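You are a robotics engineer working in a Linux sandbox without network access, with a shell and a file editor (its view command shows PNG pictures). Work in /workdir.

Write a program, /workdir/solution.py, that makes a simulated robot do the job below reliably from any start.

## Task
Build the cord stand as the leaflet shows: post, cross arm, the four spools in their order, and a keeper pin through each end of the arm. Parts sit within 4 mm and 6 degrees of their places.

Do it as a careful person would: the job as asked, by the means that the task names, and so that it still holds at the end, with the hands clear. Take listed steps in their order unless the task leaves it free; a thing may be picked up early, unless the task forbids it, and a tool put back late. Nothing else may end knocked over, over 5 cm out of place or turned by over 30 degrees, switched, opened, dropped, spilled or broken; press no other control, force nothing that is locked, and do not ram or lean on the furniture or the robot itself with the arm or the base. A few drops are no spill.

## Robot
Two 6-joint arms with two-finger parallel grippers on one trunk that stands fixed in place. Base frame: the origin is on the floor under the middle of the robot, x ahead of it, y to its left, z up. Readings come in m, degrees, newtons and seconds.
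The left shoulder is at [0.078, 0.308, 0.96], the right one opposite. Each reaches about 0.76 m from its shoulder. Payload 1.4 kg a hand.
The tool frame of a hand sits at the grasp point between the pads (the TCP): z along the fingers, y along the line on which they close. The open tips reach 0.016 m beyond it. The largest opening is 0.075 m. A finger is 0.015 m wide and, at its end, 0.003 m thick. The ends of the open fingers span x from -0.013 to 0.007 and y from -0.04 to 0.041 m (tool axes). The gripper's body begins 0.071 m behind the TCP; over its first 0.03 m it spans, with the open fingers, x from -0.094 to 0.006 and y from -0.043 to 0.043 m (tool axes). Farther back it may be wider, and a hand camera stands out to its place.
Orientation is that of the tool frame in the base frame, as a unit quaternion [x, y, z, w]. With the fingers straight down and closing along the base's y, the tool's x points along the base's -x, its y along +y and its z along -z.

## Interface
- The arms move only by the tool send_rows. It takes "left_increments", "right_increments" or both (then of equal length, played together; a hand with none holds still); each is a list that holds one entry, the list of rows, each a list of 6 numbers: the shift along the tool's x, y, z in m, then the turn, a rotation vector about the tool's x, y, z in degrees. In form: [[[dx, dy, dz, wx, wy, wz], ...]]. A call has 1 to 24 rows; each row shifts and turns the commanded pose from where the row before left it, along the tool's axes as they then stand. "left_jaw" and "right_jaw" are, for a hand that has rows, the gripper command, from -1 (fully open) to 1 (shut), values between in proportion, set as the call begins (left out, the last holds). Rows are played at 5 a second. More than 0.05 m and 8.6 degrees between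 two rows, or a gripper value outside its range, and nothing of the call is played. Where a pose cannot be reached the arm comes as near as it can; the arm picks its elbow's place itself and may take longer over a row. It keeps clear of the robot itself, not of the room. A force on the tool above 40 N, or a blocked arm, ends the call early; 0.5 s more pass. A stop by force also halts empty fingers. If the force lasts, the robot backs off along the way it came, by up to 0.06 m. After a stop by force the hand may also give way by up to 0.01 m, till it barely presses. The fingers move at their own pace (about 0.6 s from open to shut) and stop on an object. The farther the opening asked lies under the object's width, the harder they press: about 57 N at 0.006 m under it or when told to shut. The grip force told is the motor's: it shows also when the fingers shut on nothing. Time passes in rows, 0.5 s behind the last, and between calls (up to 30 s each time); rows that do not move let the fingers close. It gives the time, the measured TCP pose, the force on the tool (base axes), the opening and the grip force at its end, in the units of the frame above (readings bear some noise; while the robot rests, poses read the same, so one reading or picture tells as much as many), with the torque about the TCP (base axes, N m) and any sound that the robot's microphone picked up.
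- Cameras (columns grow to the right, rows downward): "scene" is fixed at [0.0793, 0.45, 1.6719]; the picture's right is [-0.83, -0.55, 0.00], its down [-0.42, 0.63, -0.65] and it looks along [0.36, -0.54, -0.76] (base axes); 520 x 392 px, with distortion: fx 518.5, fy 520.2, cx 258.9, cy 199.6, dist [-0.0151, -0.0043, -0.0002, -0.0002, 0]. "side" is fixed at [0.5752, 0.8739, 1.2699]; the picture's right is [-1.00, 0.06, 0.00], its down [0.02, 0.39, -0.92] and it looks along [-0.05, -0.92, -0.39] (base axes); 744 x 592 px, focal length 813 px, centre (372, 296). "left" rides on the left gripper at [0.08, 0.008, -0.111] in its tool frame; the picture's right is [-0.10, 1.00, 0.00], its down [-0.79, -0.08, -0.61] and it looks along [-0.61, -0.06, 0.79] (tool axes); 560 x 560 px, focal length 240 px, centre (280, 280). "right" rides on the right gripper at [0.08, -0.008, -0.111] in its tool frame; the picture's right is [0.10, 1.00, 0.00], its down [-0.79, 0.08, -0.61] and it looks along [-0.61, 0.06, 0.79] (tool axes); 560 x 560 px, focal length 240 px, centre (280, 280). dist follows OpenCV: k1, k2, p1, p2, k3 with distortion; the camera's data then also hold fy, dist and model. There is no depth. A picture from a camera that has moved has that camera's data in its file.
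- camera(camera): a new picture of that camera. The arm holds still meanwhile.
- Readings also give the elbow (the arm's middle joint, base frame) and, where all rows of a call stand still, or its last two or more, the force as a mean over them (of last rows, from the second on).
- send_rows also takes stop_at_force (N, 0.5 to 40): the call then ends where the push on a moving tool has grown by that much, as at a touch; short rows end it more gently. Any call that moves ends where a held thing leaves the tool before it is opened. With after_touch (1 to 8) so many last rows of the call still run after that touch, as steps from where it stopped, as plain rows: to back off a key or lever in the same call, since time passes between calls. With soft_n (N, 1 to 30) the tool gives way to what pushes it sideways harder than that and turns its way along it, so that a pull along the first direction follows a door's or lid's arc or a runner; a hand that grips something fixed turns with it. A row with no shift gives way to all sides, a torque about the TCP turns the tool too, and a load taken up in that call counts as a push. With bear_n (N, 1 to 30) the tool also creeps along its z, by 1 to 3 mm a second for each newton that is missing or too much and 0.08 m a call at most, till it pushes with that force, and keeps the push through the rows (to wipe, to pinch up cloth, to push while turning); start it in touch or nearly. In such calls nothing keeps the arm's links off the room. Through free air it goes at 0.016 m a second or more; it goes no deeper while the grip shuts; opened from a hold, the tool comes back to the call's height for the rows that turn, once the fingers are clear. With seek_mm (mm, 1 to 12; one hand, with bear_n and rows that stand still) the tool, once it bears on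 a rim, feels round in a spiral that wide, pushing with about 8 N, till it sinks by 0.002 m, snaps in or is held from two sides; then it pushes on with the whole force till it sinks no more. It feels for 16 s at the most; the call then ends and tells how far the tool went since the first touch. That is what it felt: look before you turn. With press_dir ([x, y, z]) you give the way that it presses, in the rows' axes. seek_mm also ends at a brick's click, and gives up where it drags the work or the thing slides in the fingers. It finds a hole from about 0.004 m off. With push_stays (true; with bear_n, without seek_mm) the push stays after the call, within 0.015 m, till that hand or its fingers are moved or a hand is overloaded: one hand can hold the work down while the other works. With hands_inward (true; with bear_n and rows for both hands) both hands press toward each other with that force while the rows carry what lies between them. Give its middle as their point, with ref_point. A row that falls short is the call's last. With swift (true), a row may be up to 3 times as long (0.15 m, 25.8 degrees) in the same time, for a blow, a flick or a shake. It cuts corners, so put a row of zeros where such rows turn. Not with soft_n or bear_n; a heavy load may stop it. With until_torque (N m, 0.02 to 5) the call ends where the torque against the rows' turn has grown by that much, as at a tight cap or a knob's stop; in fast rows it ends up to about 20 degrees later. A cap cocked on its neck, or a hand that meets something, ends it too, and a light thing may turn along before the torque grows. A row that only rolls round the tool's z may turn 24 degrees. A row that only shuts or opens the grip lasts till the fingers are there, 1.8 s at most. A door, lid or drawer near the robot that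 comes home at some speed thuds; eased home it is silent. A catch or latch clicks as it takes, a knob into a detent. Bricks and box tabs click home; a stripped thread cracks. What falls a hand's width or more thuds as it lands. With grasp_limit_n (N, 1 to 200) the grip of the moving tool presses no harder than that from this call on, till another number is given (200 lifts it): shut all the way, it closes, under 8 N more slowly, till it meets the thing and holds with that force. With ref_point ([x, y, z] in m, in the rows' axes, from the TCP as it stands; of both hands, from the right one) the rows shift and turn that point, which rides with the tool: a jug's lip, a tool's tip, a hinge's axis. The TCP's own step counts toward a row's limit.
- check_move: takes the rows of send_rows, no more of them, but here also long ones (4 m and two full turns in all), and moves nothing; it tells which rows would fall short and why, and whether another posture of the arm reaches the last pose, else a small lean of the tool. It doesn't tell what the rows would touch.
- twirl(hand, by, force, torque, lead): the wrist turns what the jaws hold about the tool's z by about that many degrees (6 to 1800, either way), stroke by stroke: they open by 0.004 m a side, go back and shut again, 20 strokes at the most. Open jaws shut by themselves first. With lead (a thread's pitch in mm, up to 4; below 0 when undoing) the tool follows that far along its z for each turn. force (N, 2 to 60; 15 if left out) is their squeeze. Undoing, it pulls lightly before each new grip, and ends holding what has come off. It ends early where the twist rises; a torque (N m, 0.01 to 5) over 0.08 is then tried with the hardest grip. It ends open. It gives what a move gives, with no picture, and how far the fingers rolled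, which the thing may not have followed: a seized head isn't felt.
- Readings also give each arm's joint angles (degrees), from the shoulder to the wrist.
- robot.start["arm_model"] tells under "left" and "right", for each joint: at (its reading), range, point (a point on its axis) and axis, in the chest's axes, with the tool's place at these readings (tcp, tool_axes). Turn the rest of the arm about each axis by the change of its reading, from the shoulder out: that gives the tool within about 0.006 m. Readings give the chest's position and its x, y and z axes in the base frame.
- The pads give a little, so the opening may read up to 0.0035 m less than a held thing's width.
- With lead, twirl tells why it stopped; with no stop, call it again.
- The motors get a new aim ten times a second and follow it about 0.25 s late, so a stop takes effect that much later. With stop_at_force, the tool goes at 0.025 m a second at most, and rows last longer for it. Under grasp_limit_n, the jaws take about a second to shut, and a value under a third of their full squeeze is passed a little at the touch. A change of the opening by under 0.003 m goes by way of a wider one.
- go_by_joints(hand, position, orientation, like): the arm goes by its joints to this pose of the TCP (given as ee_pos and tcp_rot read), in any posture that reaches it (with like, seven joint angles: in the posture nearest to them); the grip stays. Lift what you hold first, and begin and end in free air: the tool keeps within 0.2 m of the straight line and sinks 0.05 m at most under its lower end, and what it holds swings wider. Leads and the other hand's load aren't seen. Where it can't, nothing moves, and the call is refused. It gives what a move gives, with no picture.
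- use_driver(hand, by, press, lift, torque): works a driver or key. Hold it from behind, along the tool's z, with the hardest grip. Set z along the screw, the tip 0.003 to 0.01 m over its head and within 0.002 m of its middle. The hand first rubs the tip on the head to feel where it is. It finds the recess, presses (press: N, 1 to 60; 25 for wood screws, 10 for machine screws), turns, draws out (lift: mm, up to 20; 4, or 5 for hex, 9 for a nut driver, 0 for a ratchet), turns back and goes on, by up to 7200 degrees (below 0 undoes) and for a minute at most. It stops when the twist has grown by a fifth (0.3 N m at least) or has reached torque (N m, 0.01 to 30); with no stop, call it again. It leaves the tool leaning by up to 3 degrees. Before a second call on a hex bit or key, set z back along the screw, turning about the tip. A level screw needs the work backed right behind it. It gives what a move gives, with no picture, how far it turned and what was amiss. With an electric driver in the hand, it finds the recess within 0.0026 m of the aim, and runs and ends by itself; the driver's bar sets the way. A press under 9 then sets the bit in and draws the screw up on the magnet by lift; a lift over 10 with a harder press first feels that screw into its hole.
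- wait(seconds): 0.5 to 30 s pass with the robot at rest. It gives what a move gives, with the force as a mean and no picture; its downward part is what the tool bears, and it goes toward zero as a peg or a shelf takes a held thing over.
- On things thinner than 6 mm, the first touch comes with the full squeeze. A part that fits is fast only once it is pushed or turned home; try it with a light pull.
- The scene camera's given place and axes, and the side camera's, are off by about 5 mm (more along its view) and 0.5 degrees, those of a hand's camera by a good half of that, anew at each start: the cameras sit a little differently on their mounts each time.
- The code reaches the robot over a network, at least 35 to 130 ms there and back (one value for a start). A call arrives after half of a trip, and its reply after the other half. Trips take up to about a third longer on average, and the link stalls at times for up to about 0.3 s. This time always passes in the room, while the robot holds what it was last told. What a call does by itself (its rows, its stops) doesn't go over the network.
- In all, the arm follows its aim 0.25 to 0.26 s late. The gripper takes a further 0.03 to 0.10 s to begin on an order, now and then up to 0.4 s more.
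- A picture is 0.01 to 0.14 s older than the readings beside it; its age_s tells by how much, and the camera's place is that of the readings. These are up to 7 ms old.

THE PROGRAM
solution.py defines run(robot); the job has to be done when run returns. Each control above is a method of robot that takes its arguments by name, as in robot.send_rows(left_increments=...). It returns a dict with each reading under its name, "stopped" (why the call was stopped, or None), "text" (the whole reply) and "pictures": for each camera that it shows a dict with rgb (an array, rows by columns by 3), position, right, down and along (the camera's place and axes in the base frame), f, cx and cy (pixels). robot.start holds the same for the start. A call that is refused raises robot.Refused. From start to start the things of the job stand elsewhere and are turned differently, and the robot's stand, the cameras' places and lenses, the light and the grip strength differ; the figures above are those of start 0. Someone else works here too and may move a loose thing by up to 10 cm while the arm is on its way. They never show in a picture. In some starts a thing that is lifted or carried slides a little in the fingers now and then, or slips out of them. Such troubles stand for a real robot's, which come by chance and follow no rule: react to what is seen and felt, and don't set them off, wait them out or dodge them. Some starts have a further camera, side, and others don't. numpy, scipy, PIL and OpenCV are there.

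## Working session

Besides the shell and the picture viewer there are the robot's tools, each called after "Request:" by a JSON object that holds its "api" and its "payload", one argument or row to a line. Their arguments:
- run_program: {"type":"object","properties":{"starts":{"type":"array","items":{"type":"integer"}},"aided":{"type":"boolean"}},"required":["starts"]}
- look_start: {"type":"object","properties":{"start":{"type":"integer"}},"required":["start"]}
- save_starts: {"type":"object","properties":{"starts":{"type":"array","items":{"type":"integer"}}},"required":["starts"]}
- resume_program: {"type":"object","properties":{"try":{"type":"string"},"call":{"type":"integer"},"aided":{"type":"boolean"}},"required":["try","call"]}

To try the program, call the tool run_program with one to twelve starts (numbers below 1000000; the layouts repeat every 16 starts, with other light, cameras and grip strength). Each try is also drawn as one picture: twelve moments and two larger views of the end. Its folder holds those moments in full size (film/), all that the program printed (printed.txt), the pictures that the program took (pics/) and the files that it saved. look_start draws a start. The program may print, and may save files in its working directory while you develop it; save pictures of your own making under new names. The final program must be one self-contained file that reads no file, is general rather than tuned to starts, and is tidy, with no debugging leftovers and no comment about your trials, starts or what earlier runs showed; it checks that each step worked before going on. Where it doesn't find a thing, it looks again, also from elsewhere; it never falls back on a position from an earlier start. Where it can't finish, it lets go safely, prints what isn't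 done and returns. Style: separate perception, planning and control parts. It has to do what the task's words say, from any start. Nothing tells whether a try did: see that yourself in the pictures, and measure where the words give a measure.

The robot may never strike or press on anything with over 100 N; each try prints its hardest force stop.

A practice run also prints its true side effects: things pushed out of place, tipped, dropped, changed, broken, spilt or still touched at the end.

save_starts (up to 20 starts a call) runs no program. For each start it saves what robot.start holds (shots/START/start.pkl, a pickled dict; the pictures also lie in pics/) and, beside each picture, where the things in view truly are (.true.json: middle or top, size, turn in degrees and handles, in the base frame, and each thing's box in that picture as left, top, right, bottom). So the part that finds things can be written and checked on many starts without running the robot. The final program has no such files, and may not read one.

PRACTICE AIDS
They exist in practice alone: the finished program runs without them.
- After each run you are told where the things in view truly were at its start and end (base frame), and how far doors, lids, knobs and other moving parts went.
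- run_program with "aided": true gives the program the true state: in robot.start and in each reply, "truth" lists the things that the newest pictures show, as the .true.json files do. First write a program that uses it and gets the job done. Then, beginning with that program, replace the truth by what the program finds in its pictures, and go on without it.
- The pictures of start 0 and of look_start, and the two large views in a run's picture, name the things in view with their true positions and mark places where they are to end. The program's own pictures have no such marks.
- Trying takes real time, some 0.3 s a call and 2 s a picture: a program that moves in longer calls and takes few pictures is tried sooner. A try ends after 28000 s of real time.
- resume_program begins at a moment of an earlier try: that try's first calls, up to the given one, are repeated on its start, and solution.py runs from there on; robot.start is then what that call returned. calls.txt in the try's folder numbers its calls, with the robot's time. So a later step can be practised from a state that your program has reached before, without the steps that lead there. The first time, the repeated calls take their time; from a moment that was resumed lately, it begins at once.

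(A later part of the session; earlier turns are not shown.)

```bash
        part.parent, part.cov = body.tool, grip_doubt(kind, part.T, 1.3, 2.5)

    def take(self, part, leg):
        self.grip(part, leg)
        self.arms[leg.body].straight(moved(leg.body.tool.T, LIFT * EZ), touching=True)

    def release(self, body, visit):
        """Open the fingers and back off; the part counts as loose where it was let go."""
        part, arm = body.held, self.arms[body]
        arm.jaws(min(visit.opening, WIDEST))
        part.hang_on(None)
        part.state, body.held, self.last_view = "loose", None, None
        part.cov = loose_doubt(part.kind, part.T, 1.5, 3)
        with contextlib.suppress(Trouble):
            arm.straight(moved(body.tool.T, visit.away), touching=True)

    def put_down(self, part, leg):
        """Leave the held part at a resting place."""
        body, arm = leg.body, self.arms[leg.body]
        self.go(body, body.model.ik(moved(leg.give.tool, 0.035 * EZ)))
        self.eyes.measure([self.look(body)], part)
        tool = nearest_twin(part.kind, leg.target, leg.give.tool @ part.T) @ inv(part.T)
        change = gap(leg.give.tool, tool)
        if norm(change[:3]) > 6 * MM or norm(change[3:]) > 8 * DEG:
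            raise Trouble(f"the {part.name} has slid in the fingers")
        arm.reach(moved(tool, 4 * MM * EZ), 1.5 * MM)
        arm.straight(moved(tool, -1 * MM * EZ), touching=True)
        self.release(body, leg.give)
        part.seat = None
        self.look(body)

    def abandon(self, body):
        """Set the held part down just as it hangs in the hand: on a free spot, or else right below."""
        part, arm, world = body.held, self.arms[body], self.world
        points = np.vstack([apply(part.T, part.shape.probes), finger_probes(body.opening), HAND_PROBES])
        spots = [apply(T, part.shape.centre) for T in self.planner.resting_places(part, self.planner.obstacles())]
        for spot in sorted(spots, key=lambda spot: norm(spot - part.centre()))[:15] + [part.centre()]:
            tool = moved(body.tool.T, spot - part.centre())
            tool = moved(tool, (world.ground(apply(tool, points)) - apply(tool, points)[:, 2]).max() * EZ)
            with contextlib.suppress(Trouble):
                self.go(body, body.model.ik(moved(tool, 0.035 * EZ)))
                arm.straight(tool, touching=True)
                break
        self.release(body, Visit(body.tool.T, STAND_OFF * EZ, body.opening + 15 * MM, 0))
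        part.state, part.seat = "lost", None


# ----------------------------------------------------------------------------
# Fitting one part
# ----------------------------------------------------------------------------

class Fitting:
    """Brings a held part into its seat while the other hand's camera watches from the side."""

    def __init__(self, crew, part, leg, seat):
        self.crew, self.part, self.leg, self.seat = crew, part, leg, seat
        self.body, self.arm, self.watcher = leg.body, crew.arms[leg.body], None
        self.twin = inv(seat.goal()) @ leg.target
        self.axis = seat.goal()[:3, 2]

    def tool_at(self, out, square=False):
        """The tool's pose with the part so far out of its seat."""
        return moved(self.seat.goal(out, square), self.seat.lift * EZ) @ self.twin @ inv(self.part.T)

    def tip(self):
        """The part's leading point, in the tool frame."""
        return apply(self.part.T @ inv(self.twin), self.seat.tip)

    def miss(self):
        """How far the leading point is from its place: to the side, and out."""
        miss = (apply(self.body.tool.T, self.tip()) - apply(self.tool_at(0), self.tip())) @ self.seat.goal()[:3, :3]
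        return norm(miss[:2]), miss[2]

    def views(self):
        """New pictures, and whether the thing that carries the seat showed in them."""
        views = []
        for body in filter(None, (self.body, self.watcher)):
            with contextlib.suppress(Trouble):
                views.append(self.crew.look(body))
        if not views or self.seat.base not in self.crew.world.parts:
            return views, bool(views)
        return views, (self.crew.eyes.measure(views, self.seat.base) or 0) >= FITS

    def inspect(self):
        """Measure the seat and the held part. True if both were seen."""
        views, seen = self.views()
        share = self.crew.eyes.measure(views, self.part) if views else 0
        note("   miss", (apply(self.body.tool.T, self.tip()) - apply(self.tool_at(0), self.tip())) @ self.seat.goal()[:3, :3] / MM, gap(self.tool_at(0), self.body.tool.T)[3:] / DEG, seen, share, "base", gap(self.seat.base.seat.T, self.seat.base.T) / POSE_UNITS if isinstance(self.seat.base, Part) else "")
        return seen and (share is None or share >= FITS)

    def post_watcher(self):
        crew, seat, other = self.crew, self.seat, self.crew.planner.other(self.body)
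        home = self.tool_at(seat.let_go)
        tools = [self.tool_at(seat.depth), self.tool_at(seat.depth / 2), home, moved(home, self.leg.give.away)]
        postures = [q for q in self.body.model.ik(np.array(tools)) if not np.isnan(q).any()]
        points = np.array([apply(seat.goal(seat.depth + out), seat.tip) for out in (0.003, 0.015)])
        q = crew.planner.watchpoint(other, self.body, postures, points, self.axis)
        if q is not None:
            with contextlib.suppress(Trouble):
                crew.go(other, q)
                self.watcher = other
        note("watcher", q is not None, self.watcher is not None)

    def check_room(self):
        """The part may have slid in the fingers; the hand must still fit where it has to go."""
        change = gap(self.leg.give.tool, self.tool_at(self.seat.let_go))
        if norm(change[:3]) > 9 * MM or norm(change[3:]) > 10 * DEG:
            raise Trouble(f"the {self.part.name} has slid in the fingers")

    def align(self):
        """Hold the leading point just before the mouth of the seat."""
        seat = self.seat
        for _ in range(3):
            self.check_room()
            self.arm.reach(self.tool_at(seat.depth + 3.5 * MM), seat.slack, self.tip(), self.axis, 6)
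            if self.inspect() and self.miss()[0] < 1.3 * seat.slack + 0.3 * MM:
                return

    def enter(self):
        """Try to go in; True if the pictures show that the part did."""
        seat = self.seat
        self.part.seat = seat
        self.arm.straight(self.tool_at(seat.depth - 10 * MM), 4 * MM, touching=True)
        self.crew.world.foot.cov += spread(0.3, 0.3, 0, 0, 0, 0.2)
        note("entered", np.array(self.miss()) / MM, self.body.force)
        seen = self.inspect()
        aside, out = self.miss()
        return seen and out < seat.depth - 6 * MM and aside < 3 * MM

    def draw_back(self, clear):
        """Move straight out of the seat until the leading point is so far clear of its mouth."""
        way = self.seat.depth + clear - self.miss()[1]
        if way > 1 * MM:
            self.arm.straight(moved(self.body.tool.T, self.axis * way), touching=True)

    def slide_home(self):
        """Go in by short moves, so that a jam builds up little force, and push the part home."""
        seat, arm, body = self.seat, self.arm, self.body
        for _ in range(9):
            stop = max(self.miss()[1] - 22 * MM, seat.let_go)
            arm.straight(self.tool_at(stop, square=True), 5 * MM, touching=True)
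            note("slid", np.array(self.miss()) / MM, body.force)
            if self.miss()[1] > stop + 6 * MM:
                self.inspect()
            elif stop == seat.let_go:
                break
        for share in (1, 1.5, 2) if seat.force else ():
            with contextlib.suppress(Blocked):
                arm.straight(moved(body.tool.T, -self.axis * np.clip(self.miss()[1] + 1 * MM, 1 * MM, 10 * MM)),
                             push=(-self.axis * share * seat.force, self.tip()))
            note("pushed", np.array(self.miss()) / MM, body.force)
            arm.straight(body.tool.T, touching=True)
            self.inspect()
            if self.miss()[1] < 1.2 * MM:
                break

    def finish(self):
        """The part is in its seat: bring it home, let go, and see where it is."""
        self.part.seat = self.seat
        with contextlib.suppress(Trouble):
            self.slide_home()
        self.crew.release(self.body, self.leg.give)
        self.part.state = "lost"
        views, _ = self.views()
        if views:
            self.crew.eyes.find_in_seat(views, self.part)

    def run(self):
        crew, body, seat = self.crew, self.body, self.seat
        crew.park(crew.planner.other(body))
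        crew.go(body, body.model.ik(self.tool_at(seat.depth + HOVER + 0.01)))
        self.post_watcher()
        self.inspect()
        try:
            for _ in range(6):
                self.align()
                if self.enter():
                    break
                self.draw_back(5 * MM)
            else:
                raise Trouble(f"the {self.part.name} did not enter")
        except Trouble:
            with contextlib.suppress(Trouble):
                self.draw_back(HOVER + 0.01)
            raise
        self.finish()


# ----------------------------------------------------------------------------
# The job
# ----------------------------------------------------------------------------

class Job:
    """Fills the seats in the leaflet's order."""

    def __init__(self, robot):
        self.crew = Crew(robot)
        self.world, self.planner = self.crew.world, self.crew.planner
        self.missing, self.weighed = set(), set()

    def find_lost_parts(self, seat):
        """Search for all lost parts; one that stays missing is searched for again when its turn comes."""
        for part in self.world.with_state("lost"):
            wanted = part in seat.parts or part in seat.base.chain()
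            if (wanted or part not in self.missing) and not self.crew.search(part):
                self.missing.add(part)

    def carry_aside(self, part, leg):
        self.crew.take(part, leg)
        self.crew.put_down(part, leg)

    def forestall(self, seat):
        """Move a part early that the growing stand would shut in. True if there was one."""
        stand = inv(self.world.foot.world())
        for part in self.world.with_state("loose"):
            x, y, _ = np.abs(apply(stand, part.centre()))
            case = seat, part, round(x / 0.01), round(y / 0.01)
            if part.kind.round and part not in seat.parts and x < 0.1 and y < 0.2 and case not in self.weighed:
                leg = self.planner.way_aside(part, only_if_shut_in=True)
                if leg is not None:
                    note("forestall", part.name, leg.body.side, leg.cost)
                    self.carry_aside(part, leg)
                    return True
                self.weighed.add(case)
        return False

    def make_room(self, parts):
        """Move a neighbour away from parts that can't be reached. True if there was one."""
        for part, other in itertools.product(parts, self.world.with_state("loose")):
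            near = other.shape.distance(apply(inv(other.T) @ part.T, part.shape.probes)).min() < 0.04
            leg = self.planner.way_aside(other) if near and other not in parts else None
            if leg is not None:
                self.carry_aside(other, leg)
                return True
        return False

    def fetch(self, seat):
        """Take the part that has the best way to a seat."""
        parts = [part for part in seat.parts if part.state == "loose"]
        if not parts:
            raise Trouble(f"the {seat.parts[0].name} was not found")
        options = [(part, leg) for part in parts if (leg := self.planner.way(part, seat)) is not None]
        if options:
            part, leg = min(options, key=lambda option: option[1].cost)
            note("fetch", part.name, leg.body.side, leg.final, leg.cost, "width", leg.width / MM, leg.take.cost, leg.give.cost)
            self.crew.take(part, leg)
        elif not self.make_room(parts):
            for part in parts:
                part.state, self.crew.last_view = "lost", None
            raise Trouble(f"the {seat.parts[0].name} can't be reached")

    def deliver(self, part, seat, regrip):
        """Bring the held part to its seat, or to where it can be taken anew."""
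        if part in seat.parts:
            leg = self.planner.way(part, seat, (1, 2) if regrip else (0, 1, 2))
        else:
            leg = self.planner.way_aside(part)
        note("deliver", part.name, leg and (leg.body.side, leg.final, round(leg.cost, 1)))
        if leg is None:
            self.crew.abandon(next(body for body in self.crew.arms if body.held is part))
        elif leg.final:
            Fitting(self.crew, part, leg, seat).run()
        else:
            self.crew.put_down(part, leg)

    def reseat(self, seat):
        """Grip a built-in part again and bring it home, square to the foot."""
        part = seat.tenant()
        leg = self.planner.way(part, seat, (0,))
        if leg is None:
            raise Trouble(f"the {seat.name} can't be pushed home")
        part.hang_on(None)
        part.state = "loose"
        try:
            self.crew.grip(part, leg)
        except Trouble:
            part.state = "lost"
            raise
        Fitting(self.crew, part, leg, seat).finish()

    def fill(self, seat):
        """Do one thing after another until a part sits in the seat."""
        troubles = with_this_grip = 0
        for _ in range(40):
            try:
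                for part in self.world.with_state("held"):
                    self.deliver(part, seat, regrip=with_this_grip >= 2)
                    break
                else:
                    with_this_grip = 0
                    self.find_lost_parts(seat)
                    if seat.filled():
                        note("RESULT", seat.name, gap(seat.T, seat.tenant().T) / POSE_UNITS)
                        return
                    if seat.tenant() is not None:
                        self.reseat(seat)
                    elif not self.forestall(seat):
                        self.fetch(seat)
            except Trouble as trouble:
                note("TROUBLE", trouble)
                troubles, with_this_grip = troubles + 1, with_this_grip + 1
                if troubles > 9:
                    raise
                self.crew.notice_drops()
        raise Trouble(f"the {seat.name} could not be brought to its place")

    def audit(self):
        """Look at the finished stand from both sides; a part that doesn't show in its seat is lost."""
        crew, world = self.crew, self.world
        views = [crew.look_at(crew.bodies[side], world.arm.centre(), (0.8, -0.5 * sign, -0.8), 0.27)
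                 for side, sign in SIDES.items()]
        views = [view for view in views if view is not None]
        for part in world.parts[1:] if views else ():
            share = crew.eyes.measure(views, part)
            note("audit", part.name, share, gap(part.seat.T, part.T) / POSE_UNITS)
            if share is not None and share < 0.35 and part.kind.round:
                part.state = "lost"

    def askew(self):
        """Whether the cross arm stands turned within its play by more than is good for the pins' places."""
        return abs(gap(self.world.arm.seat.goal(square=True), self.world.arm.world())[5]) > 1.4 * DEG

    def run(self):
        self.crew.survey()
        for _ in range(4):
            for seat in self.planner.seats:
                self.fill(seat)
            self.audit()
            note("askew", gap(self.world.arm.seat.goal(square=True), self.world.arm.world()) / POSE_UNITS)
            if self.askew():
                with contextlib.suppress(Trouble):
                    self.reseat(self.planner.seats[1])
            elif not self.undone():
                return

    def undone(self):
        return [seat.name for seat in self.planner.seats if not seat.filled()]

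    def withdraw(self):
        """Set down whatever is still held, and take the hands away."""
        for body in sorted(self.crew.arms, key=lambda body: body.held is None):
            with contextlib.suppress(Trouble):
                if body.held is not None:
                    self.crew.abandon(body)
        for body in list(self.crew.arms) * 2:
            with contextlib.suppress(Trouble):
                self.crew.park(body)


def note(*words):
    pass


def run(robot):
    job = Job(robot)
    try:
        job.run()
    except Trouble as trouble:
        print(f"Giving up: {trouble}.")
    job.withdraw()
    print("Not in place: " + ", ".join(job.undone()) + "." if job.undone() else "The cord stand is built.")
E
python - <<'E'
import re
s=open('/workdir/dev/tail.py').read()
s=s.replace("""    if r is False or r is None and part.state == 'held' or r and (_S['last'][0] < .75 or norm(x[:3]) > 1. or norm(x[3:]) > 1.5): note('      measure', part.name, part.state, r, np.round(_S['last'][0], 2), int(_S['last'][1]), x)""",
"""    if r is None and part.state != 'loose' or r is not None and (r < .72 or norm(x[:3]) > 1.5 or norm(x[3:]) > 2.5): note('      measure', part.name, part.state, r, int(_S['last'][1]), x)""")
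s=s.replace("s.lead.copy()","s.learned.copy()")
s=s.replace("""note('find', part.name, r, r and""","""note('find', part.name, 'near' if near else '', r, r and""")
open('/workdir/dev/tail.py','w').write(s)
s=open('/workdir/dev/t_plan.py').read()
i=s.index("for n in map(int")
s=s[:i]+'''def say(part,leg,t):
    print(f"   {part.name:12s} {leg.body.side:5s} {'fit ' if leg.final else 'park'} cost {leg.cost:4.1f} w {leg.width*1000:.0f} take[{show(leg.take.tool)} open {(leg.take.opening-leg.width)*1000:2.0f} c {leg.take.cost:.1f}] give[{show(leg.give.tool)} open {(leg.give.opening-leg.width)*1000:2.0f} c {leg.give.cost:.1f}] {time.time()-t:.1f}s",flush=True)
def simulate(W,B):
    P=Planner(W,B)
    for seat in P.seats:
        stand=inv(W.foot.world())
        for part in W.with_state('loose'):
            x,y,_=np.abs(apply(stand,part.centre())); t=time.time()
            if part.kind.round and part not in seat.parts and x<.1 and y<.2 and P.seats.index(seat)<3:
                leg=P.way_aside(part,True)
                if leg: print('  early before',seat.name); say(part,leg,t); part.T=leg.target
        for k in range(4):
            t=time.time(); opts=[(p,P.way(p,seat)) for p in seat.parts if p.state=='loose']
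            good=[o for o in opts if o[1]]
            if not opts: print('   missing'); break
            if not good: part=opts[0][0]; print(f'   {part.name:12s} NO WAY {time.time()-t:.1f}s',(inv(W.board.T)@part.T)[:3,3]*1000); break
            part,leg=min(good,key=lambda o:o[1].cost)
            if leg.cost>2.5 or not leg.final: say(part,leg,t)
            part.T=leg.target
            if leg.final: break
        if opts: part.state='built'; part.parent=seat.base; part.T=seat.T; part.seat=seat
if __name__=='__main__':
  for n in map(int,sys.argv[1:]):
    W,B=load(n); print('layout',n,W.board.T[:2,3]); simulate(W,B)
'''
open('/workdir/dev/t_plan.py','w').write(s)
E
python dev/build.py dev/tail.py;  time (python dev/t_plan.py 0 1 2 3 4 5 6 7 > v/plan_a.txt 2>&1 & python dev/t_plan.py 8 9 10 11 12 13 14 15 > v/plan_b.txt 2>&1; wait); cat v/plan_a.txt v/plan_b.txt
```

```text
layout 0 [ 0.53 -0.07]
   black spool  left  fit  cost  4.8 w 44 take[tilt  22 az  -57 open 13 c 3.1] give[tilt  80 az  -10 open 20 c 0.7] 0.8s
   green spool  NO WAY 0.0s [169.58   7.16  16.17]
   keeper pin   right fit  cost  4.6 w 13 take[tilt  36 az   66 open 20 c 0.0] give[tilt  60 az  -30 open  5 c 3.8] 2.6s
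layout 1 [ 0.47 -0.03]
   keeper pin   right fit  cost  6.3 w 13 take[tilt  26 az  133 open  8 c 1.2] give[tilt  60 az  -10 open  5 c 4.3] 4.2s
layout 2 [0.47 0.03]
layout 3 [0.42 0.03]
   keeper pin   right fit  cost  5.1 w 13 take[tilt  33 az   79 open 20 c 0.0] give[tilt  60 az  120 open 20 c 3.9] 3.2s
layout 4 [0.42 0.03]
  early before post
   keeper pin   right park cost  7.2 w 4 take[tilt  13 az  144 open 13 c 0.4] give[tilt  10 az -150 open 20 c 0.0] 7.6s
   blue spool   left  fit  cost  2.7 w 44 take[tilt  22 az  -44 open  8 c 2.7] give[tilt  41 az  -15 open 20 c 0.0] 0.3s
   keeper pin   right park cost  5.2 w 13 take[tilt   0 az   30 open 20 c 0.0] give[tilt   0 az  -15 open 20 c 0.0] 3.9s
layout 5 [ 0.47 -0.12]
  early before post
   keeper pin   right park cost  4.5 w 13 take[tilt   2 az   24 open 20 c 0.2] give[tilt   0 az  -90 open 20 c 0.0] 5.2s
   keeper pin   right fit  cost  4.0 w 13 take[tilt  40 az   90 open 20 c 0.0] give[tilt  50 az  -30 open  5 c 2.9] 3.1s
layout 6 [ 0.42 -0.03]
   blue spool   left  fit  cost  2.6 w 44 take[tilt  31 az  -43 open 20 c 0.0] give[tilt  41 az  -49 open 20 c 2.0] 0.2s
   keeper pin   right park cost  6.4 w 4 take[tilt  19 az   75 open 20 c 0.0] give[tilt  20 az   90 open 20 c 0.0] 4.7s
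layout 7 [0.53 0.03]
   keeper pin   right fit  cost  7.1 w 13 take[tilt  11 az  151 open 20 c 0.0] give[tilt  80 az   -0 open  5 c 6.3] 3.5s
layout 8 [0.42 0.03]
   black spool  left  fit  cost  2.6 w 44 take[tilt  50 az -103 open 20 c 2.2] give[tilt  61 az  -62 open 20 c 0.0] 0.2s
   keeper pin   right park cost  4.2 w 13 take[tilt  31 az  104 open 20 c 0.0] give[tilt  30 az   90 open 20 c 0.0] 2.9s
layout 9 [0.42 0.07]
layout 10 [0.53 0.07]
   blue spool   left  park cost  4.6 w 44 take[tilt  41 az  -11 open 20 c 0.0] give[tilt  40 az  -50 open 20 c 0.0] 1.2s
   keeper pin   right fit  cost  5.7 w 13 take[tilt   2 az -179 open 20 c 3.6] give[tilt  90 az   70 open 20 c 1.1] 8.0s
   keeper pin   right park cost 11.8 w 4 take[tilt  51 az   40 open 20 c 1.2] give[tilt  50 az   60 open 20 c 0.6] 5.6s
   keeper pin   left  fit  cost  3.1 w 13 take[tilt  30 az -120 open  8 c 2.5] give[tilt  60 az  -70 open 20 c 0.1] 0.9s
layout 11 [ 0.53 -0.07]
layout 12 [0.42 0.07]
  early before cross arm
   keeper pin   right park cost  8.0 w 13 take[tilt  24 az  -62 open  8 c 4.3] give[tilt  20 az  -60 open 20 c 0.0] 6.8s
   keeper pin   right park cost  4.5 w 13 take[tilt   0 az  102 open 20 c 0.0] give[tilt   0 az  120 open 20 c 0.0] 3.3s
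layout 13 [ 0.47 -0.03]
   keeper pin   right park cost  6.4 w 4 take[tilt  35 az   64 open 20 c 0.1] give[tilt  30 az   60 open 20 c 0.0] 9.5s
   keeper pin   right park cost 11.3 w 4 take[tilt   9 az   89 open  8 c 1.6] give[tilt  14 az  -15 open  8 c 2.0] 8.0s
layout 14 [0.42 0.03]
  early before post
   keeper pin   right park cost 11.1 w 4 take[tilt  45 az  -27 open  5 c 4.8] give[tilt  40 az  -60 open 20 c 0.0] 7.6s
   keeper pin   right park cost 10.4 w 4 take[tilt  35 az   44 open  5 c 3.9] give[tilt  30 az   90 open 20 c 0.0] 4.4s
layout 15 [ 0.42 -0.12]
  early before post
   keeper pin   right park cost  8.7 w 13 take[tilt  17 az -147 open  5 c 4.2] give[tilt  20 az   90 open 20 c 0.0] 4.7s
   keeper pin   right fit  cost  4.5 w 13 take[tilt  28 az  -97 open 20 c 0.0] give[tilt  60 az  -30 open  5 c 3.7] 3.3s
real	2m35.523s
user	4m29.419s
sys	0m0.544s
```

```bash
cd /workdir; ls; ls runs; wc -l src/*.py; cat dev/build.py; cat dev/tail.py
```

```text
dev
pics
runs
shots
solution.py
src
src_old1
start0
v
002_start2
003_start1
004_start1
005_start1
006_start17
006_start18
008_start18
008_start27
009_start33
009_start34
009_start35
009_start43
010_start34
   215 src/a_math.py
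   276 src/b_shapes.py
    43 src/c_colour.py
   260 src/d_fit.py
   244 src/e_world.py
   406 src/f_eyes.py
   519 src/g_plan.py
   111 src/h_arm.py
   513 src/i_job.py
  2587 total
import glob,sys,os
ROOT=os.path.dirname(os.path.dirname(os.path.abspath(__file__)))
def source(upto='z'): return ''.join(open(f).read() for f in sorted(glob.glob(ROOT+'/src/*.py')) if os.path.basename(f)[0]<=upto)
if __name__=='__main__':
    s=source(); open(ROOT+'/dev/sol.py','w').write(s)
    open(ROOT+'/solution.py','w').write(s+''.join('\n\n'+open(f).read() for f in sys.argv[1:]))
import time as _time, pickle as _pickle, os as _os, traceback as _tb
np.set_printoptions(precision=1, suppress=True, linewidth=200)
_S = dict(n=0, t0=_time.process_time(), clock=0, calls=0, sets=[], log=None, out=None, truth=None, views={})
def note(*w): print(f"[{_S['calls']:3d} {_S['clock']:4.0f}s p{_S['n']:02d}]", *[round(float(x), 2) if isinstance(x, (float, np.floating)) else x for x in w], flush=True, file=_S['out'])
class _Rec:
    def __init__(s, r): s.r, s.start, s.Refused = r, r.start, r.Refused; _S['log'] = open('log.pkl', 'wb'); s._dump('start', {}, r.start)
    def _dump(s, name, kw, rep):
        d = dict(rep); d['pictures'] = {k: dict(v, rgb=cv2.imencode('.png', v['rgb'])[1]) for k, v in rep.get('pictures', {}).items()}
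        _pickle.dump((name, kw, d), _S['log']); _S['log'].flush()
    def __getattr__(s, name):
        def f(**kw):
            try: rep = getattr(s.r, name)(**kw)
            except s.Refused as e: note('REFUSED', name, e); raise
            _S['calls'] += 1; _S['clock'] = rep.get('clock', _S['clock']); s._dump(name, kw, rep)
            if name == 'camera': _S['n'] += 1; _S['truth'] = rep.get('truth')
            else:
                _flush()
                odd = [l for l in rep['text'].splitlines() if not l.startswith(('left_', 'right_', 'clock', 'chest', 'stops so far', 'stopped in')) and 'joints allow' not in l]
                if rep['stopped'] or odd: note('text', rep['stopped'], ' | '.join(odd)[:300])
            return rep
        return f
def _flush():
    for n, view in _S['views'].values():
        last = {}
        for e, p, r in _S['sets']:
            if e.view is view: last[id(e.thing.shape), id(e.thing) if isinstance(e.thing, Part) else 0] = (p, e.found, e.trust, r)
        _pickle.dump(('overlay', n, list(last.values())), _S['log'])
    _S['sets'], _S['views'] = [], {}
_fit = fit
def fit(views, things, scene, free, *a, **k):
    sets, covs = _fit(views, things, scene, free, *a, **k)
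    if isinstance(things[0], Part) or things[0].parent is not None or len(things) > 1:
        _S['sets'] += [(e, np.float32(e.view.project(apply(e.thing.world(), e.points))[0]), np.float32(e.residuals())) for e in sets]
    _S['last'] = support(sets, *things)
    return sets, covs
_take = Eyes._take
def _take2(s, name): v = _take(s, name); v.number = _S['n']; _S['views'][id(v)] = (_S['n'], v); return v
Eyes._take = _take2
_look = Eyes.look
def _look2(s, name):
    b = s.bodies.get(name); T = b and b.tool.T; v = _look(s, name)
    x = gap(T, b.tool.T) / POSE_UNITS if b else np.zeros(6)
    if v is None or _S['last'][0] < .9 or _S['last'][1] < 500 or norm(x[:3]) > 2.5 or not b: note('look', name, v is not None, np.round(_S['last'][0], 2), int(_S['last'][1]), x)
    return v
Eyes.look = _look2
def _node(n): return (n.world(), n.T, n.cov)
def _snap(eyes, views, part, what):
    W = eyes.world
    d = dict(what=what, board=W.board.T, foot=_node(W.foot), part=W.parts.index(part), parts=[(p.state, *_node(p)) for p in W.parts],
             views=[(v.number, v.eye.world(), v.tones[0, 0].copy(), [(n.world(), _SHAPES.index(n.shape)) for n in v.robot]) for v in views])
    _pickle.dump(('snap', _S['n'], d), _S['log'])
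_SHAPES = [FINGER_SHAPES[1], FINGER_SHAPES[-1], *LINKS, PALM, CAMERA]
_measure = Eyes.measure
def _measure2(s, views, part):
    _snap(s, views, part, 'measure')
    T = part.T; r = _measure(s, views, part); x = gap(T @ pose(p=part.shape.centre), part.T @ pose(p=part.shape.centre)) / POSE_UNITS
    if r is None and part.state != 'loose' or r is not None and (r < .72 or norm(x[:3]) > 1.5 or norm(x[3:]) > 2.5): note('      measure', part.name, part.state, r, int(_S['last'][1]), x)
    return r
Eyes.measure = _measure2
_find = Finder.find
def _find2(s, part, near=None):
    r = _find(s, part, near); note('find', part.name, 'near' if near else '', r, r and apply(inv(s.world.board.T), part.centre()) / MM); return r
Finder.find = _find2
_reach = Arm.reach
def _reach2(s, T, within, point=ORIGIN, *a, **k):
    n = _S['calls']; _reach(s, T, within, point, *a, **k); m = (apply(s.body.tool.T, point) - apply(T, point)) / MM
    if _S['calls'] - n > 3 or norm(m) > 2: note('      reach', _S['calls'] - n, 'calls, miss', m, gap(s.body.tool.T, T)[3:] / DEG)
Arm.reach = _reach2
_jaws = Arm.jaws
def _jaws2(s, *a, **k):
    _jaws(s, *a, **k)
    if not a[0]: note('   jaws', s.body.side, round(s.body.opening / MM, 1))
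Arm.jaws = _jaws2
_send = Arm._send
def _send2(s, poses, **k):
    _pickle.dump(('command', s.body.side, (s.command, np.array(poses), s.learned.copy(), s.body.motors.copy(), s.body.held is not None)), _S['log']); _send(s, poses, **k)
Arm._send = _send2
_run = run
def run(robot):
    _S['out'] = open('notes.txt', 'w')
    try: _run(_Rec(robot))
    except Exception: print(_tb.format_exc())
    _flush(); _S['log'].flush(); note('END cpu', _time.process_time() - _S['t0'])
```

```bash
cd /workdir; cat src/i_job.py
```

```text
# ----------------------------------------------------------------------------
# Both arms: moving about, looking, taking and putting down
# ----------------------------------------------------------------------------

# Points of the board's left half to look at (m), each with a line of sight.
FIRST_SIGHTS = (((0.0, 0.27), (0.35, 0.1, -1)), ((0.03, 0.08), (0.5, -0.45, -1)), ((0.08, 0.2), (0.8, -0.1, -1)))
MORE_SIGHTS = (((-0.15, 0.12), (0, -0.3, -1)), ((-0.12, 0.4), (0, 0.3, -1)), ((0.18, 0.05), (0.8, -0.6, -1)),
               ((0.18, 0.35), (0.8, 0.3, -1)), ((-0.04, 0.05), (0.4, -1, -0.6)), ((0.0, 0.5), (0.3, 0.5, -1)))
EMPTY = 1.2 * MM


class Crew:
    """The two arms with their cameras."""

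    def __init__(self, robot):
        self.world = World()
        self.bodies = {side: Body(robot.start, side) for side in SIDES}
        self.arms = {body: Arm(robot, body, self.bodies) for body in self.bodies.values()}
        self.eyes = Eyes(robot, self.world, self.bodies)
        self.planner = Planner(self.world, self.bodies)
        self.last_view = None

    def go(self, body, q):
        """Bring an arm to a posture by a free path."""
        path = None if np.isnan(q).any() else self.planner.space(body).route(q, body.opening)
        if path is None:
            raise Trouble(f"no free path for the {body.side} arm")
        self.arms[body].follow(path[1:])

    def open(self, body, opening):
        if abs(opening - body.opening) > 2 * MM:
            self.arms[body].jaws(opening)

    def park(self, body):
        """Put an arm out of the way, beside the board."""
        sign = SIDES[body.side]
        T = shift(0.27, 0.49 * sign, 1.0) @ turn(2, 25 * sign) @ turn(1, 180)
        if norm(body.tool.T[:3, 3] - T[:3, 3]) > 0.04:
            self.go(body, body.model.ik(T))

    def rise(self, body):
        """Lift a hand above whatever may lie on the table unseen."""
        height = self.world.board.T[2, 3] + 0.12 - body.tool.T[2, 3]
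        if height > 0.02:
            with contextlib.suppress(Trouble):
                self.go(body, self.planner.space(body).raised(body.q, height))

    def look(self, body):
        """A placed picture from a hand; what it shows of the loose parts is taken in."""
        view = self.eyes.look(body.side) or self.eyes.look(body.side)
        if view is None:
            raise Trouble(f"the {body.side} camera's picture could not be placed")
        self.eyes.review(view)
        self.last_view = view
        return view

    def look_at(self, body, point, wish, distance=0.38):
        """A placed picture of a point, about along a wished line of sight; None if the hand can't get one."""
        with contextlib.suppress(Trouble):
            self.park(self.planner.other(body))
            q, _ = self.planner.viewpoint(body, np.array([point + 0.03 * EZ]), distance,
                                          lambda sights: 4 * norm(sights - unit(wish)) ** 2)
            if q is not None:
                self.go(body, q)
                return self.look(body)
        return None

    def tour(self, sights):
        """Pictures of the whole table, each half by its own hand."""
        for side, sign in SIDES.items():
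            for (x, y), wish in sights:
                point = apply(self.world.board.T, (x, y * sign, -0.03))
                yield self.look_at(self.bodies[side], point, np.array(wish) * (1, sign, 1))

    def survey(self):
        """Find the board and the parts; the pictures also teach each arm where it truly is."""
        world = self.world
        views = self.eyes.find_board(False) or self.eyes.find_board(True)
        if not views:
            raise Trouble("the board was not found")
        Finder(world, views).find(world.post)
        views += self.tour(FIRST_SIGHTS)
        world.post.state = "lost"
        finder = Finder(world, [view for view in views if view is not None])
        world.leaflet = finder.leaflet()
        for part in world.parts:
            finder.find(part)

    def _more_views(self, part):
        """Ever more pictures in which a lost part may show, the cheapest first."""
        yield [self.last_view]
        for body in self.arms:
            self.rise(body)
        yield [self.eyes.look(name) for name in self.eyes.fixed]
        if part.cov is not None:
            point = part.centre()
            point[2] = min(point[2], self.world.board.T[2, 3] + 0.07)
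            for body in sorted(self.arms, key=lambda body: norm(body.chain.base - point)):
                outward = unit((point - body.chain.base) * (1, 1, 0))
                for swing in (0, 50, -50):
                    yield [self.look_at(body, point, spin(2, swing * DEG) @ outward * (0.5 + abs(swing) / 100) - EZ, 0.3)]
        for view in self.tour(FIRST_SIGHTS + MORE_SIGHTS):
            yield [view]

    def search(self, part):
        """Look for a lost part from one place after another. True if it was found."""
        views = []
        for more in self._more_views(part):
            more = [view for view in more if view is not None]
            views = views[-3:] + more
            if more and (part.seat and self.eyes.find_in_seat(more, part) or Finder(self.world, views).find(part)):
                return True
        return False

    def notice_drops(self):
        """A hand whose fingers now shut on nothing has lost its part."""
        for body, arm in self.arms.items():
            if body.held is not None:
                with contextlib.suppress(Trouble):
                    arm.jaws(0)
                if body.opening < EMPTY:
                    body.held.hang_on(None)
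                    body.held.state, body.held, self.last_view = "lost", None, None

    def grip(self, part, leg):
        """Bring the open fingers round a loose part, correcting by sight, and shut them."""
        body, arm, kind = leg.body, self.arms[leg.body], part.kind
        tool, away = leg.take.tool, leg.take.away
        grip, known = inv(leg.source) @ tool, self.world.with_state("loose")
        self.park(self.planner.other(body))
        self.go(body, body.model.ik(moved(tool, away)))
        self.open(body, leg.take.opening)
        for share in (0.4, 0.0):
            self.look(body)
            if known != self.world.with_state("loose"):
                raise Trouble("a part has been moved")
            tool = nearest_twin(kind, part.T, leg.source) @ grip
            change = gap(leg.take.tool, tool)
            if norm(change[:3]) > 6 * MM or norm(change[3:]) > 8 * DEG:
                raise Trouble(f"the {part.name} lies otherwise than planned")
            arm.reach(moved(tool, share * away), 1.5 * MM if share else 1 * MM, 10 * MM * EZ)
        off = gap(body.tool.T, tool) * (1, 0, 1, 0, 1, 0)
        arm.jaws(0)
        self.last_view = None
        if abs(body.opening - leg.width) > 5.5 * MM or body.opening < EMPTY:
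            arm.jaws(leg.take.opening)
            arm.straight(moved(tool, away), touching=True)
            self.look(body)
            raise Trouble(f"the fingers missed the {part.name}")
        part.T, part.state, body.held = nudge(np.eye(4), off) @ inv(grip), "held", part
        part.parent, part.cov = body.tool, grip_doubt(kind, part.T, 1.3, 2.5)

    def take(self, part, leg):
        self.grip(part, leg)
        self.arms[leg.body].straight(moved(leg.body.tool.T, LIFT * EZ), touching=True)

    def release(self, body, visit):
        """Open the fingers and back off; the part counts as loose where it was let go."""
        part, arm = body.held, self.arms[body]
        arm.jaws(min(visit.opening, WIDEST))
        part.hang_on(None)
        part.state, body.held, self.last_view = "loose", None, None
        part.cov = loose_doubt(part.kind, part.T, 1.5, 3)
        with contextlib.suppress(Trouble):
            arm.straight(moved(body.tool.T, visit.away), touching=True)

    def put_down(self, part, leg):
        """Leave the held part at a resting place."""
        body, arm = leg.body, self.arms[leg.body]
        self.go(body, body.model.ik(moved(leg.give.tool, 0.035 * EZ)))
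        self.eyes.measure([self.look(body)], part)
        tool = nearest_twin(part.kind, leg.target, leg.give.tool @ part.T) @ inv(part.T)
        change = gap(leg.give.tool, tool)
        if norm(change[:3]) > 6 * MM or norm(change[3:]) > 8 * DEG:
            raise Trouble(f"the {part.name} has slid in the fingers")
        arm.reach(moved(tool, 4 * MM * EZ), 1.5 * MM)
        arm.straight(moved(tool, -1 * MM * EZ), touching=True)
        self.release(body, leg.give)
        part.seat = None
        self.look(body)

    def abandon(self, body):
        """Set the held part down just as it hangs in the hand: on a free spot, or else right below."""
        part, arm, world = body.held, self.arms[body], self.world
        points = np.vstack([apply(part.T, part.shape.probes), finger_probes(body.opening), HAND_PROBES])
        spots = [apply(T, part.shape.centre) for T in self.planner.resting_places(part, self.planner.obstacles())]
        for spot in sorted(spots, key=lambda spot: norm(spot - part.centre()))[:15] + [part.centre()]:
            tool = moved(body.tool.T, spot - part.centre())
            tool = moved(tool, (world.ground(apply(tool, points)) - apply(tool, points)[:, 2]).max() * EZ)
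            with contextlib.suppress(Trouble):
                self.go(body, body.model.ik(moved(tool, 0.035 * EZ)))
                arm.straight(tool, touching=True)
                break
        self.release(body, Visit(body.tool.T, STAND_OFF * EZ, body.opening + 15 * MM, 0))
        part.state, part.seat = "lost", None


# ----------------------------------------------------------------------------
# Fitting one part
# ----------------------------------------------------------------------------

class Fitting:
    """Brings a held part into its seat while the other hand's camera watches from the side."""

    def __init__(self, crew, part, leg, seat):
        self.crew, self.part, self.leg, self.seat = crew, part, leg, seat
        self.body, self.arm, self.watcher = leg.body, crew.arms[leg.body], None
        self.twin = inv(seat.goal()) @ leg.target
        self.axis = seat.goal()[:3, 2]

    def tool_at(self, out, square=False):
        """The tool's pose with the part so far out of its seat."""
        return moved(self.seat.goal(out, square), self.seat.lift * EZ) @ self.twin @ inv(self.part.T)

    def tip(self):
        """The part's leading point, in the tool frame."""
        return apply(self.part.T @ inv(self.twin), self.seat.tip)

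    def miss(self):
        """How far the leading point is from its place: to the side, and out."""
        miss = (apply(self.body.tool.T, self.tip()) - apply(self.tool_at(0), self.tip())) @ self.seat.goal()[:3, :3]
        return norm(miss[:2]), miss[2]

    def views(self):
        """New pictures, and whether the thing that carries the seat showed in them."""
        views = []
        for body in filter(None, (self.body, self.watcher)):
            with contextlib.suppress(Trouble):
                views.append(self.crew.look(body))
        if not views or self.seat.base not in self.crew.world.parts:
            return views, bool(views)
        return views, (self.crew.eyes.measure(views, self.seat.base) or 0) >= FITS

    def inspect(self):
        """Measure the seat and the held part. True if both were seen."""
        views, seen = self.views()
        share = self.crew.eyes.measure(views, self.part) if views else 0
        note("   miss", (apply(self.body.tool.T, self.tip()) - apply(self.tool_at(0), self.tip())) @ self.seat.goal()[:3, :3] / MM, gap(self.tool_at(0), self.body.tool.T)[3:] / DEG, seen, share, "base", gap(self.seat.base.seat.T, self.seat.base.T) / POSE_UNITS if isinstance(self.seat.base, Part) else "")
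        return seen and (share is None or share >= FITS)

    def post_watcher(self):
        crew, seat, other = self.crew, self.seat, self.crew.planner.other(self.body)
        home = self.tool_at(seat.let_go)
        tools = [self.tool_at(seat.depth), self.tool_at(seat.depth / 2), home, moved(home, self.leg.give.away)]
        postures = [q for q in self.body.model.ik(np.array(tools)) if not np.isnan(q).any()]
        points = np.array([apply(seat.goal(seat.depth + out), seat.tip) for out in (0.003, 0.015)])
        q = crew.planner.watchpoint(other, self.body, postures, points, self.axis)
        if q is not None:
            with contextlib.suppress(Trouble):
                crew.go(other, q)
                self.watcher = other
        note("watcher", q is not None, self.watcher is not None)

    def check_room(self):
        """The part may have slid in the fingers; the hand must still fit where it has to go."""
        change = gap(self.leg.give.tool, self.tool_at(self.seat.let_go))
        if norm(change[:3]) > 9 * MM or norm(change[3:]) > 10 * DEG:
            raise Trouble(f"the {self.part.name} has slid in the fingers")

    def align(self):
        """Hold the leading point just before the mouth of the seat."""
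        seat = self.seat
        for _ in range(3):
            self.check_room()
            self.arm.reach(self.tool_at(seat.depth + 3.5 * MM), seat.slack, self.tip(), self.axis, 6)
            if self.inspect() and self.miss()[0] < 1.3 * seat.slack + 0.3 * MM:
                return

    def enter(self):
        """Try to go in; True if the pictures show that the part did."""
        seat = self.seat
        self.part.seat = seat
        self.arm.straight(self.tool_at(seat.depth - 10 * MM), 4 * MM, touching=True)
        self.crew.world.foot.cov += spread(0.3, 0.3, 0, 0, 0, 0.2)
        note("entered", np.array(self.miss()) / MM, self.body.force)
        seen = self.inspect()
        aside, out = self.miss()
        return seen and out < seat.depth - 6 * MM and aside < 3 * MM

    def draw_back(self, clear):
        """Move straight out of the seat until the leading point is so far clear of its mouth."""
        way = self.seat.depth + clear - self.miss()[1]
        if way > 1 * MM:
            self.arm.straight(moved(self.body.tool.T, self.axis * way), touching=True)

    def slide_home(self):
        """Go in by short moves, so that a jam builds up little force, and push the part home."""
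        seat, arm, body = self.seat, self.arm, self.body
        for _ in range(9):
            stop = max(self.miss()[1] - 22 * MM, seat.let_go)
            arm.straight(self.tool_at(stop, square=True), 5 * MM, touching=True)
            note("slid", np.array(self.miss()) / MM, body.force)
            if self.miss()[1] > stop + 6 * MM:
                self.inspect()
            elif stop == seat.let_go:
                break
        for share in (1, 1.5, 2) if seat.force else ():
            with contextlib.suppress(Blocked):
                arm.straight(moved(body.tool.T, -self.axis * np.clip(self.miss()[1] + 1 * MM, 1 * MM, 10 * MM)),
                             push=(-self.axis * share * seat.force, self.tip()))
            note("pushed", np.array(self.miss()) / MM, body.force)
            arm.straight(body.tool.T, touching=True)
            self.inspect()
            if self.miss()[1] < 1.2 * MM:
                break

    def finish(self):
        """The part is in its seat: bring it home, let go, and see where it is."""
        self.part.seat = self.seat
        with contextlib.suppress(Trouble):
            self.slide_home()
        self.crew.release(self.body, self.leg.give)
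        self.part.state = "lost"
        views, _ = self.views()
        if views:
            self.crew.eyes.find_in_seat(views, self.part)

    def run(self):
        crew, body, seat = self.crew, self.body, self.seat
        crew.park(crew.planner.other(body))
        crew.go(body, body.model.ik(self.tool_at(seat.depth + HOVER + 0.01)))
        self.post_watcher()
        self.inspect()
        try:
            for _ in range(6):
                self.align()
                if self.enter():
                    break
                self.draw_back(5 * MM)
            else:
                raise Trouble(f"the {self.part.name} did not enter")
        except Trouble:
            with contextlib.suppress(Trouble):
                self.draw_back(HOVER + 0.01)
            raise
        self.finish()


# ----------------------------------------------------------------------------
# The job
# ----------------------------------------------------------------------------

class Job:
    """Fills the seats in the leaflet's order."""

    def __init__(self, robot):
        self.crew = Crew(robot)
        self.world, self.planner = self.crew.world, self.crew.planner
        self.missing, self.weighed = set(), set()

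    def find_lost_parts(self, seat):
        """Search for all lost parts; one that stays missing is searched for again when its turn comes."""
        for part in self.world.with_state("lost"):
            wanted = part in seat.parts or part in seat.base.chain()
            if (wanted or part not in self.missing) and not self.crew.search(part):
                self.missing.add(part)

    def carry_aside(self, part, leg):
        self.crew.take(part, leg)
        self.crew.put_down(part, leg)

    def forestall(self, seat):
        """Move a part early that the growing stand would shut in. True if there was one."""
        stand = inv(self.world.foot.world())
        for part in self.world.with_state("loose"):
            x, y, _ = np.abs(apply(stand, part.centre()))
            case = seat, part, round(x / 0.01), round(y / 0.01)
            if part.kind.round and part not in seat.parts and x < 0.1 and y < 0.2 and case not in self.weighed:
                leg = self.planner.way_aside(part, only_if_shut_in=True)
                if leg is not None:
                    note("forestall", part.name, leg.body.side, leg.cost)
                    self.carry_aside(part, leg)
                    return True
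                self.weighed.add(case)
        return False

    def make_room(self, parts):
        """Move a neighbour away from parts that can't be reached. True if there was one."""
        for part, other in itertools.product(parts, self.world.with_state("loose")):
            near = other.shape.distance(apply(inv(other.T) @ part.T, part.shape.probes)).min() < 0.04
            leg = self.planner.way_aside(other) if near and other not in parts else None
            if leg is not None:
                self.carry_aside(other, leg)
                return True
        return False

    def fetch(self, seat):
        """Take the part that has the best way to a seat."""
        parts = [part for part in seat.parts if part.state == "loose"]
        if not parts:
            raise Trouble(f"the {seat.parts[0].name} was not found")
        options = [(part, leg) for part in parts if (leg := self.planner.way(part, seat)) is not None]
        if options:
            part, leg = min(options, key=lambda option: option[1].cost)
            note("fetch", part.name, leg.body.side, leg.final, leg.cost, "width", leg.width / MM, leg.take.cost, leg.give.cost)
            self.crew.take(part, leg)
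        elif not self.make_room(parts):
            for part in parts:
                part.state, self.crew.last_view = "lost", None
            raise Trouble(f"the {seat.parts[0].name} can't be reached")

    def deliver(self, part, seat, regrip):
        """Bring the held part to its seat, or to where it can be taken anew."""
        if part in seat.parts:
            leg = self.planner.way(part, seat, (1, 2) if regrip else (0, 1, 2))
        else:
            leg = self.planner.way_aside(part)
        note("deliver", part.name, leg and (leg.body.side, leg.final, round(leg.cost, 1)))
        if leg is None:
            self.crew.abandon(next(body for body in self.crew.arms if body.held is part))
        elif leg.final:
            Fitting(self.crew, part, leg, seat).run()
        else:
            self.crew.put_down(part, leg)

    def reseat(self, seat):
        """Grip a built-in part again and bring it home, square to the foot."""
        part = seat.tenant()
        leg = self.planner.way(part, seat, (0,))
        if leg is None:
            raise Trouble(f"the {seat.name} can't be pushed home")
        part.hang_on(None)
        part.state = "loose"
        try:
            self.crew.grip(part, leg)
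        except Trouble:
            part.state = "lost"
            raise
        Fitting(self.crew, part, leg, seat).finish()

    def fill(self, seat):
        """Do one thing after another until a part sits in the seat."""
        troubles = with_this_grip = 0
        for _ in range(40):
            try:
                for part in self.world.with_state("held"):
                    self.deliver(part, seat, regrip=with_this_grip >= 2)
                    break
                else:
                    with_this_grip = 0
                    self.find_lost_parts(seat)
                    if seat.filled():
                        note("RESULT", seat.name, gap(seat.T, seat.tenant().T) / POSE_UNITS)
                        return
                    if seat.tenant() is not None:
                        self.reseat(seat)
                    elif not self.forestall(seat):
                        self.fetch(seat)
            except Trouble as trouble:
                note("TROUBLE", trouble)
                troubles, with_this_grip = troubles + 1, with_this_grip + 1
                if troubles > 9:
                    raise
                self.crew.notice_drops()
        raise Trouble(f"the {seat.name} could not be brought to its place")

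    def audit(self):
        """Look at the finished stand from both sides; a part that doesn't show in its seat is lost."""
        crew, world = self.crew, self.world
        views = [crew.look_at(crew.bodies[side], world.arm.centre(), (0.8, -0.5 * sign, -0.8), 0.27)
                 for side, sign in SIDES.items()]
        views = [view for view in views if view is not None]
        for part in world.parts[1:] if views else ():
            share = crew.eyes.measure(views, part)
            note("audit", part.name, share, gap(part.seat.T, part.T) / POSE_UNITS)
            if share is not None and share < 0.35 and part.kind.round:
                part.state = "lost"

    def askew(self):
        """Whether the cross arm stands turned within its play by more than is good for the pins' places."""
        return abs(gap(self.world.arm.seat.goal(square=True), self.world.arm.world())[5]) > 1.4 * DEG

    def run(self):
        self.crew.survey()
        for _ in range(4):
            for seat in self.planner.seats:
                self.fill(seat)
            self.audit()
            note("askew", gap(self.world.arm.seat.goal(square=True), self.world.arm.world()) / POSE_UNITS)
            if self.askew():
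                with contextlib.suppress(Trouble):
                    self.reseat(self.planner.seats[1])
            elif not self.undone():
                return

    def undone(self):
        return [seat.name for seat in self.planner.seats if not seat.filled()]

    def withdraw(self):
        """Set down whatever is still held, and take the hands away."""
        for body in sorted(self.crew.arms, key=lambda body: body.held is None):
            with contextlib.suppress(Trouble):
                if body.held is not None:
                    self.crew.abandon(body)
        for body in list(self.crew.arms) * 2:
            with contextlib.suppress(Trouble):
                self.crew.park(body)


def note(*words):
    pass


def run(robot):
    job = Job(robot)
    try:
        job.run()
    except Trouble as trouble:
        print(f"Giving up: {trouble}.")
    job.withdraw()
    print("Not in place: " + ", ".join(job.undone()) + "." if job.undone() else "The cord stand is built.")
```

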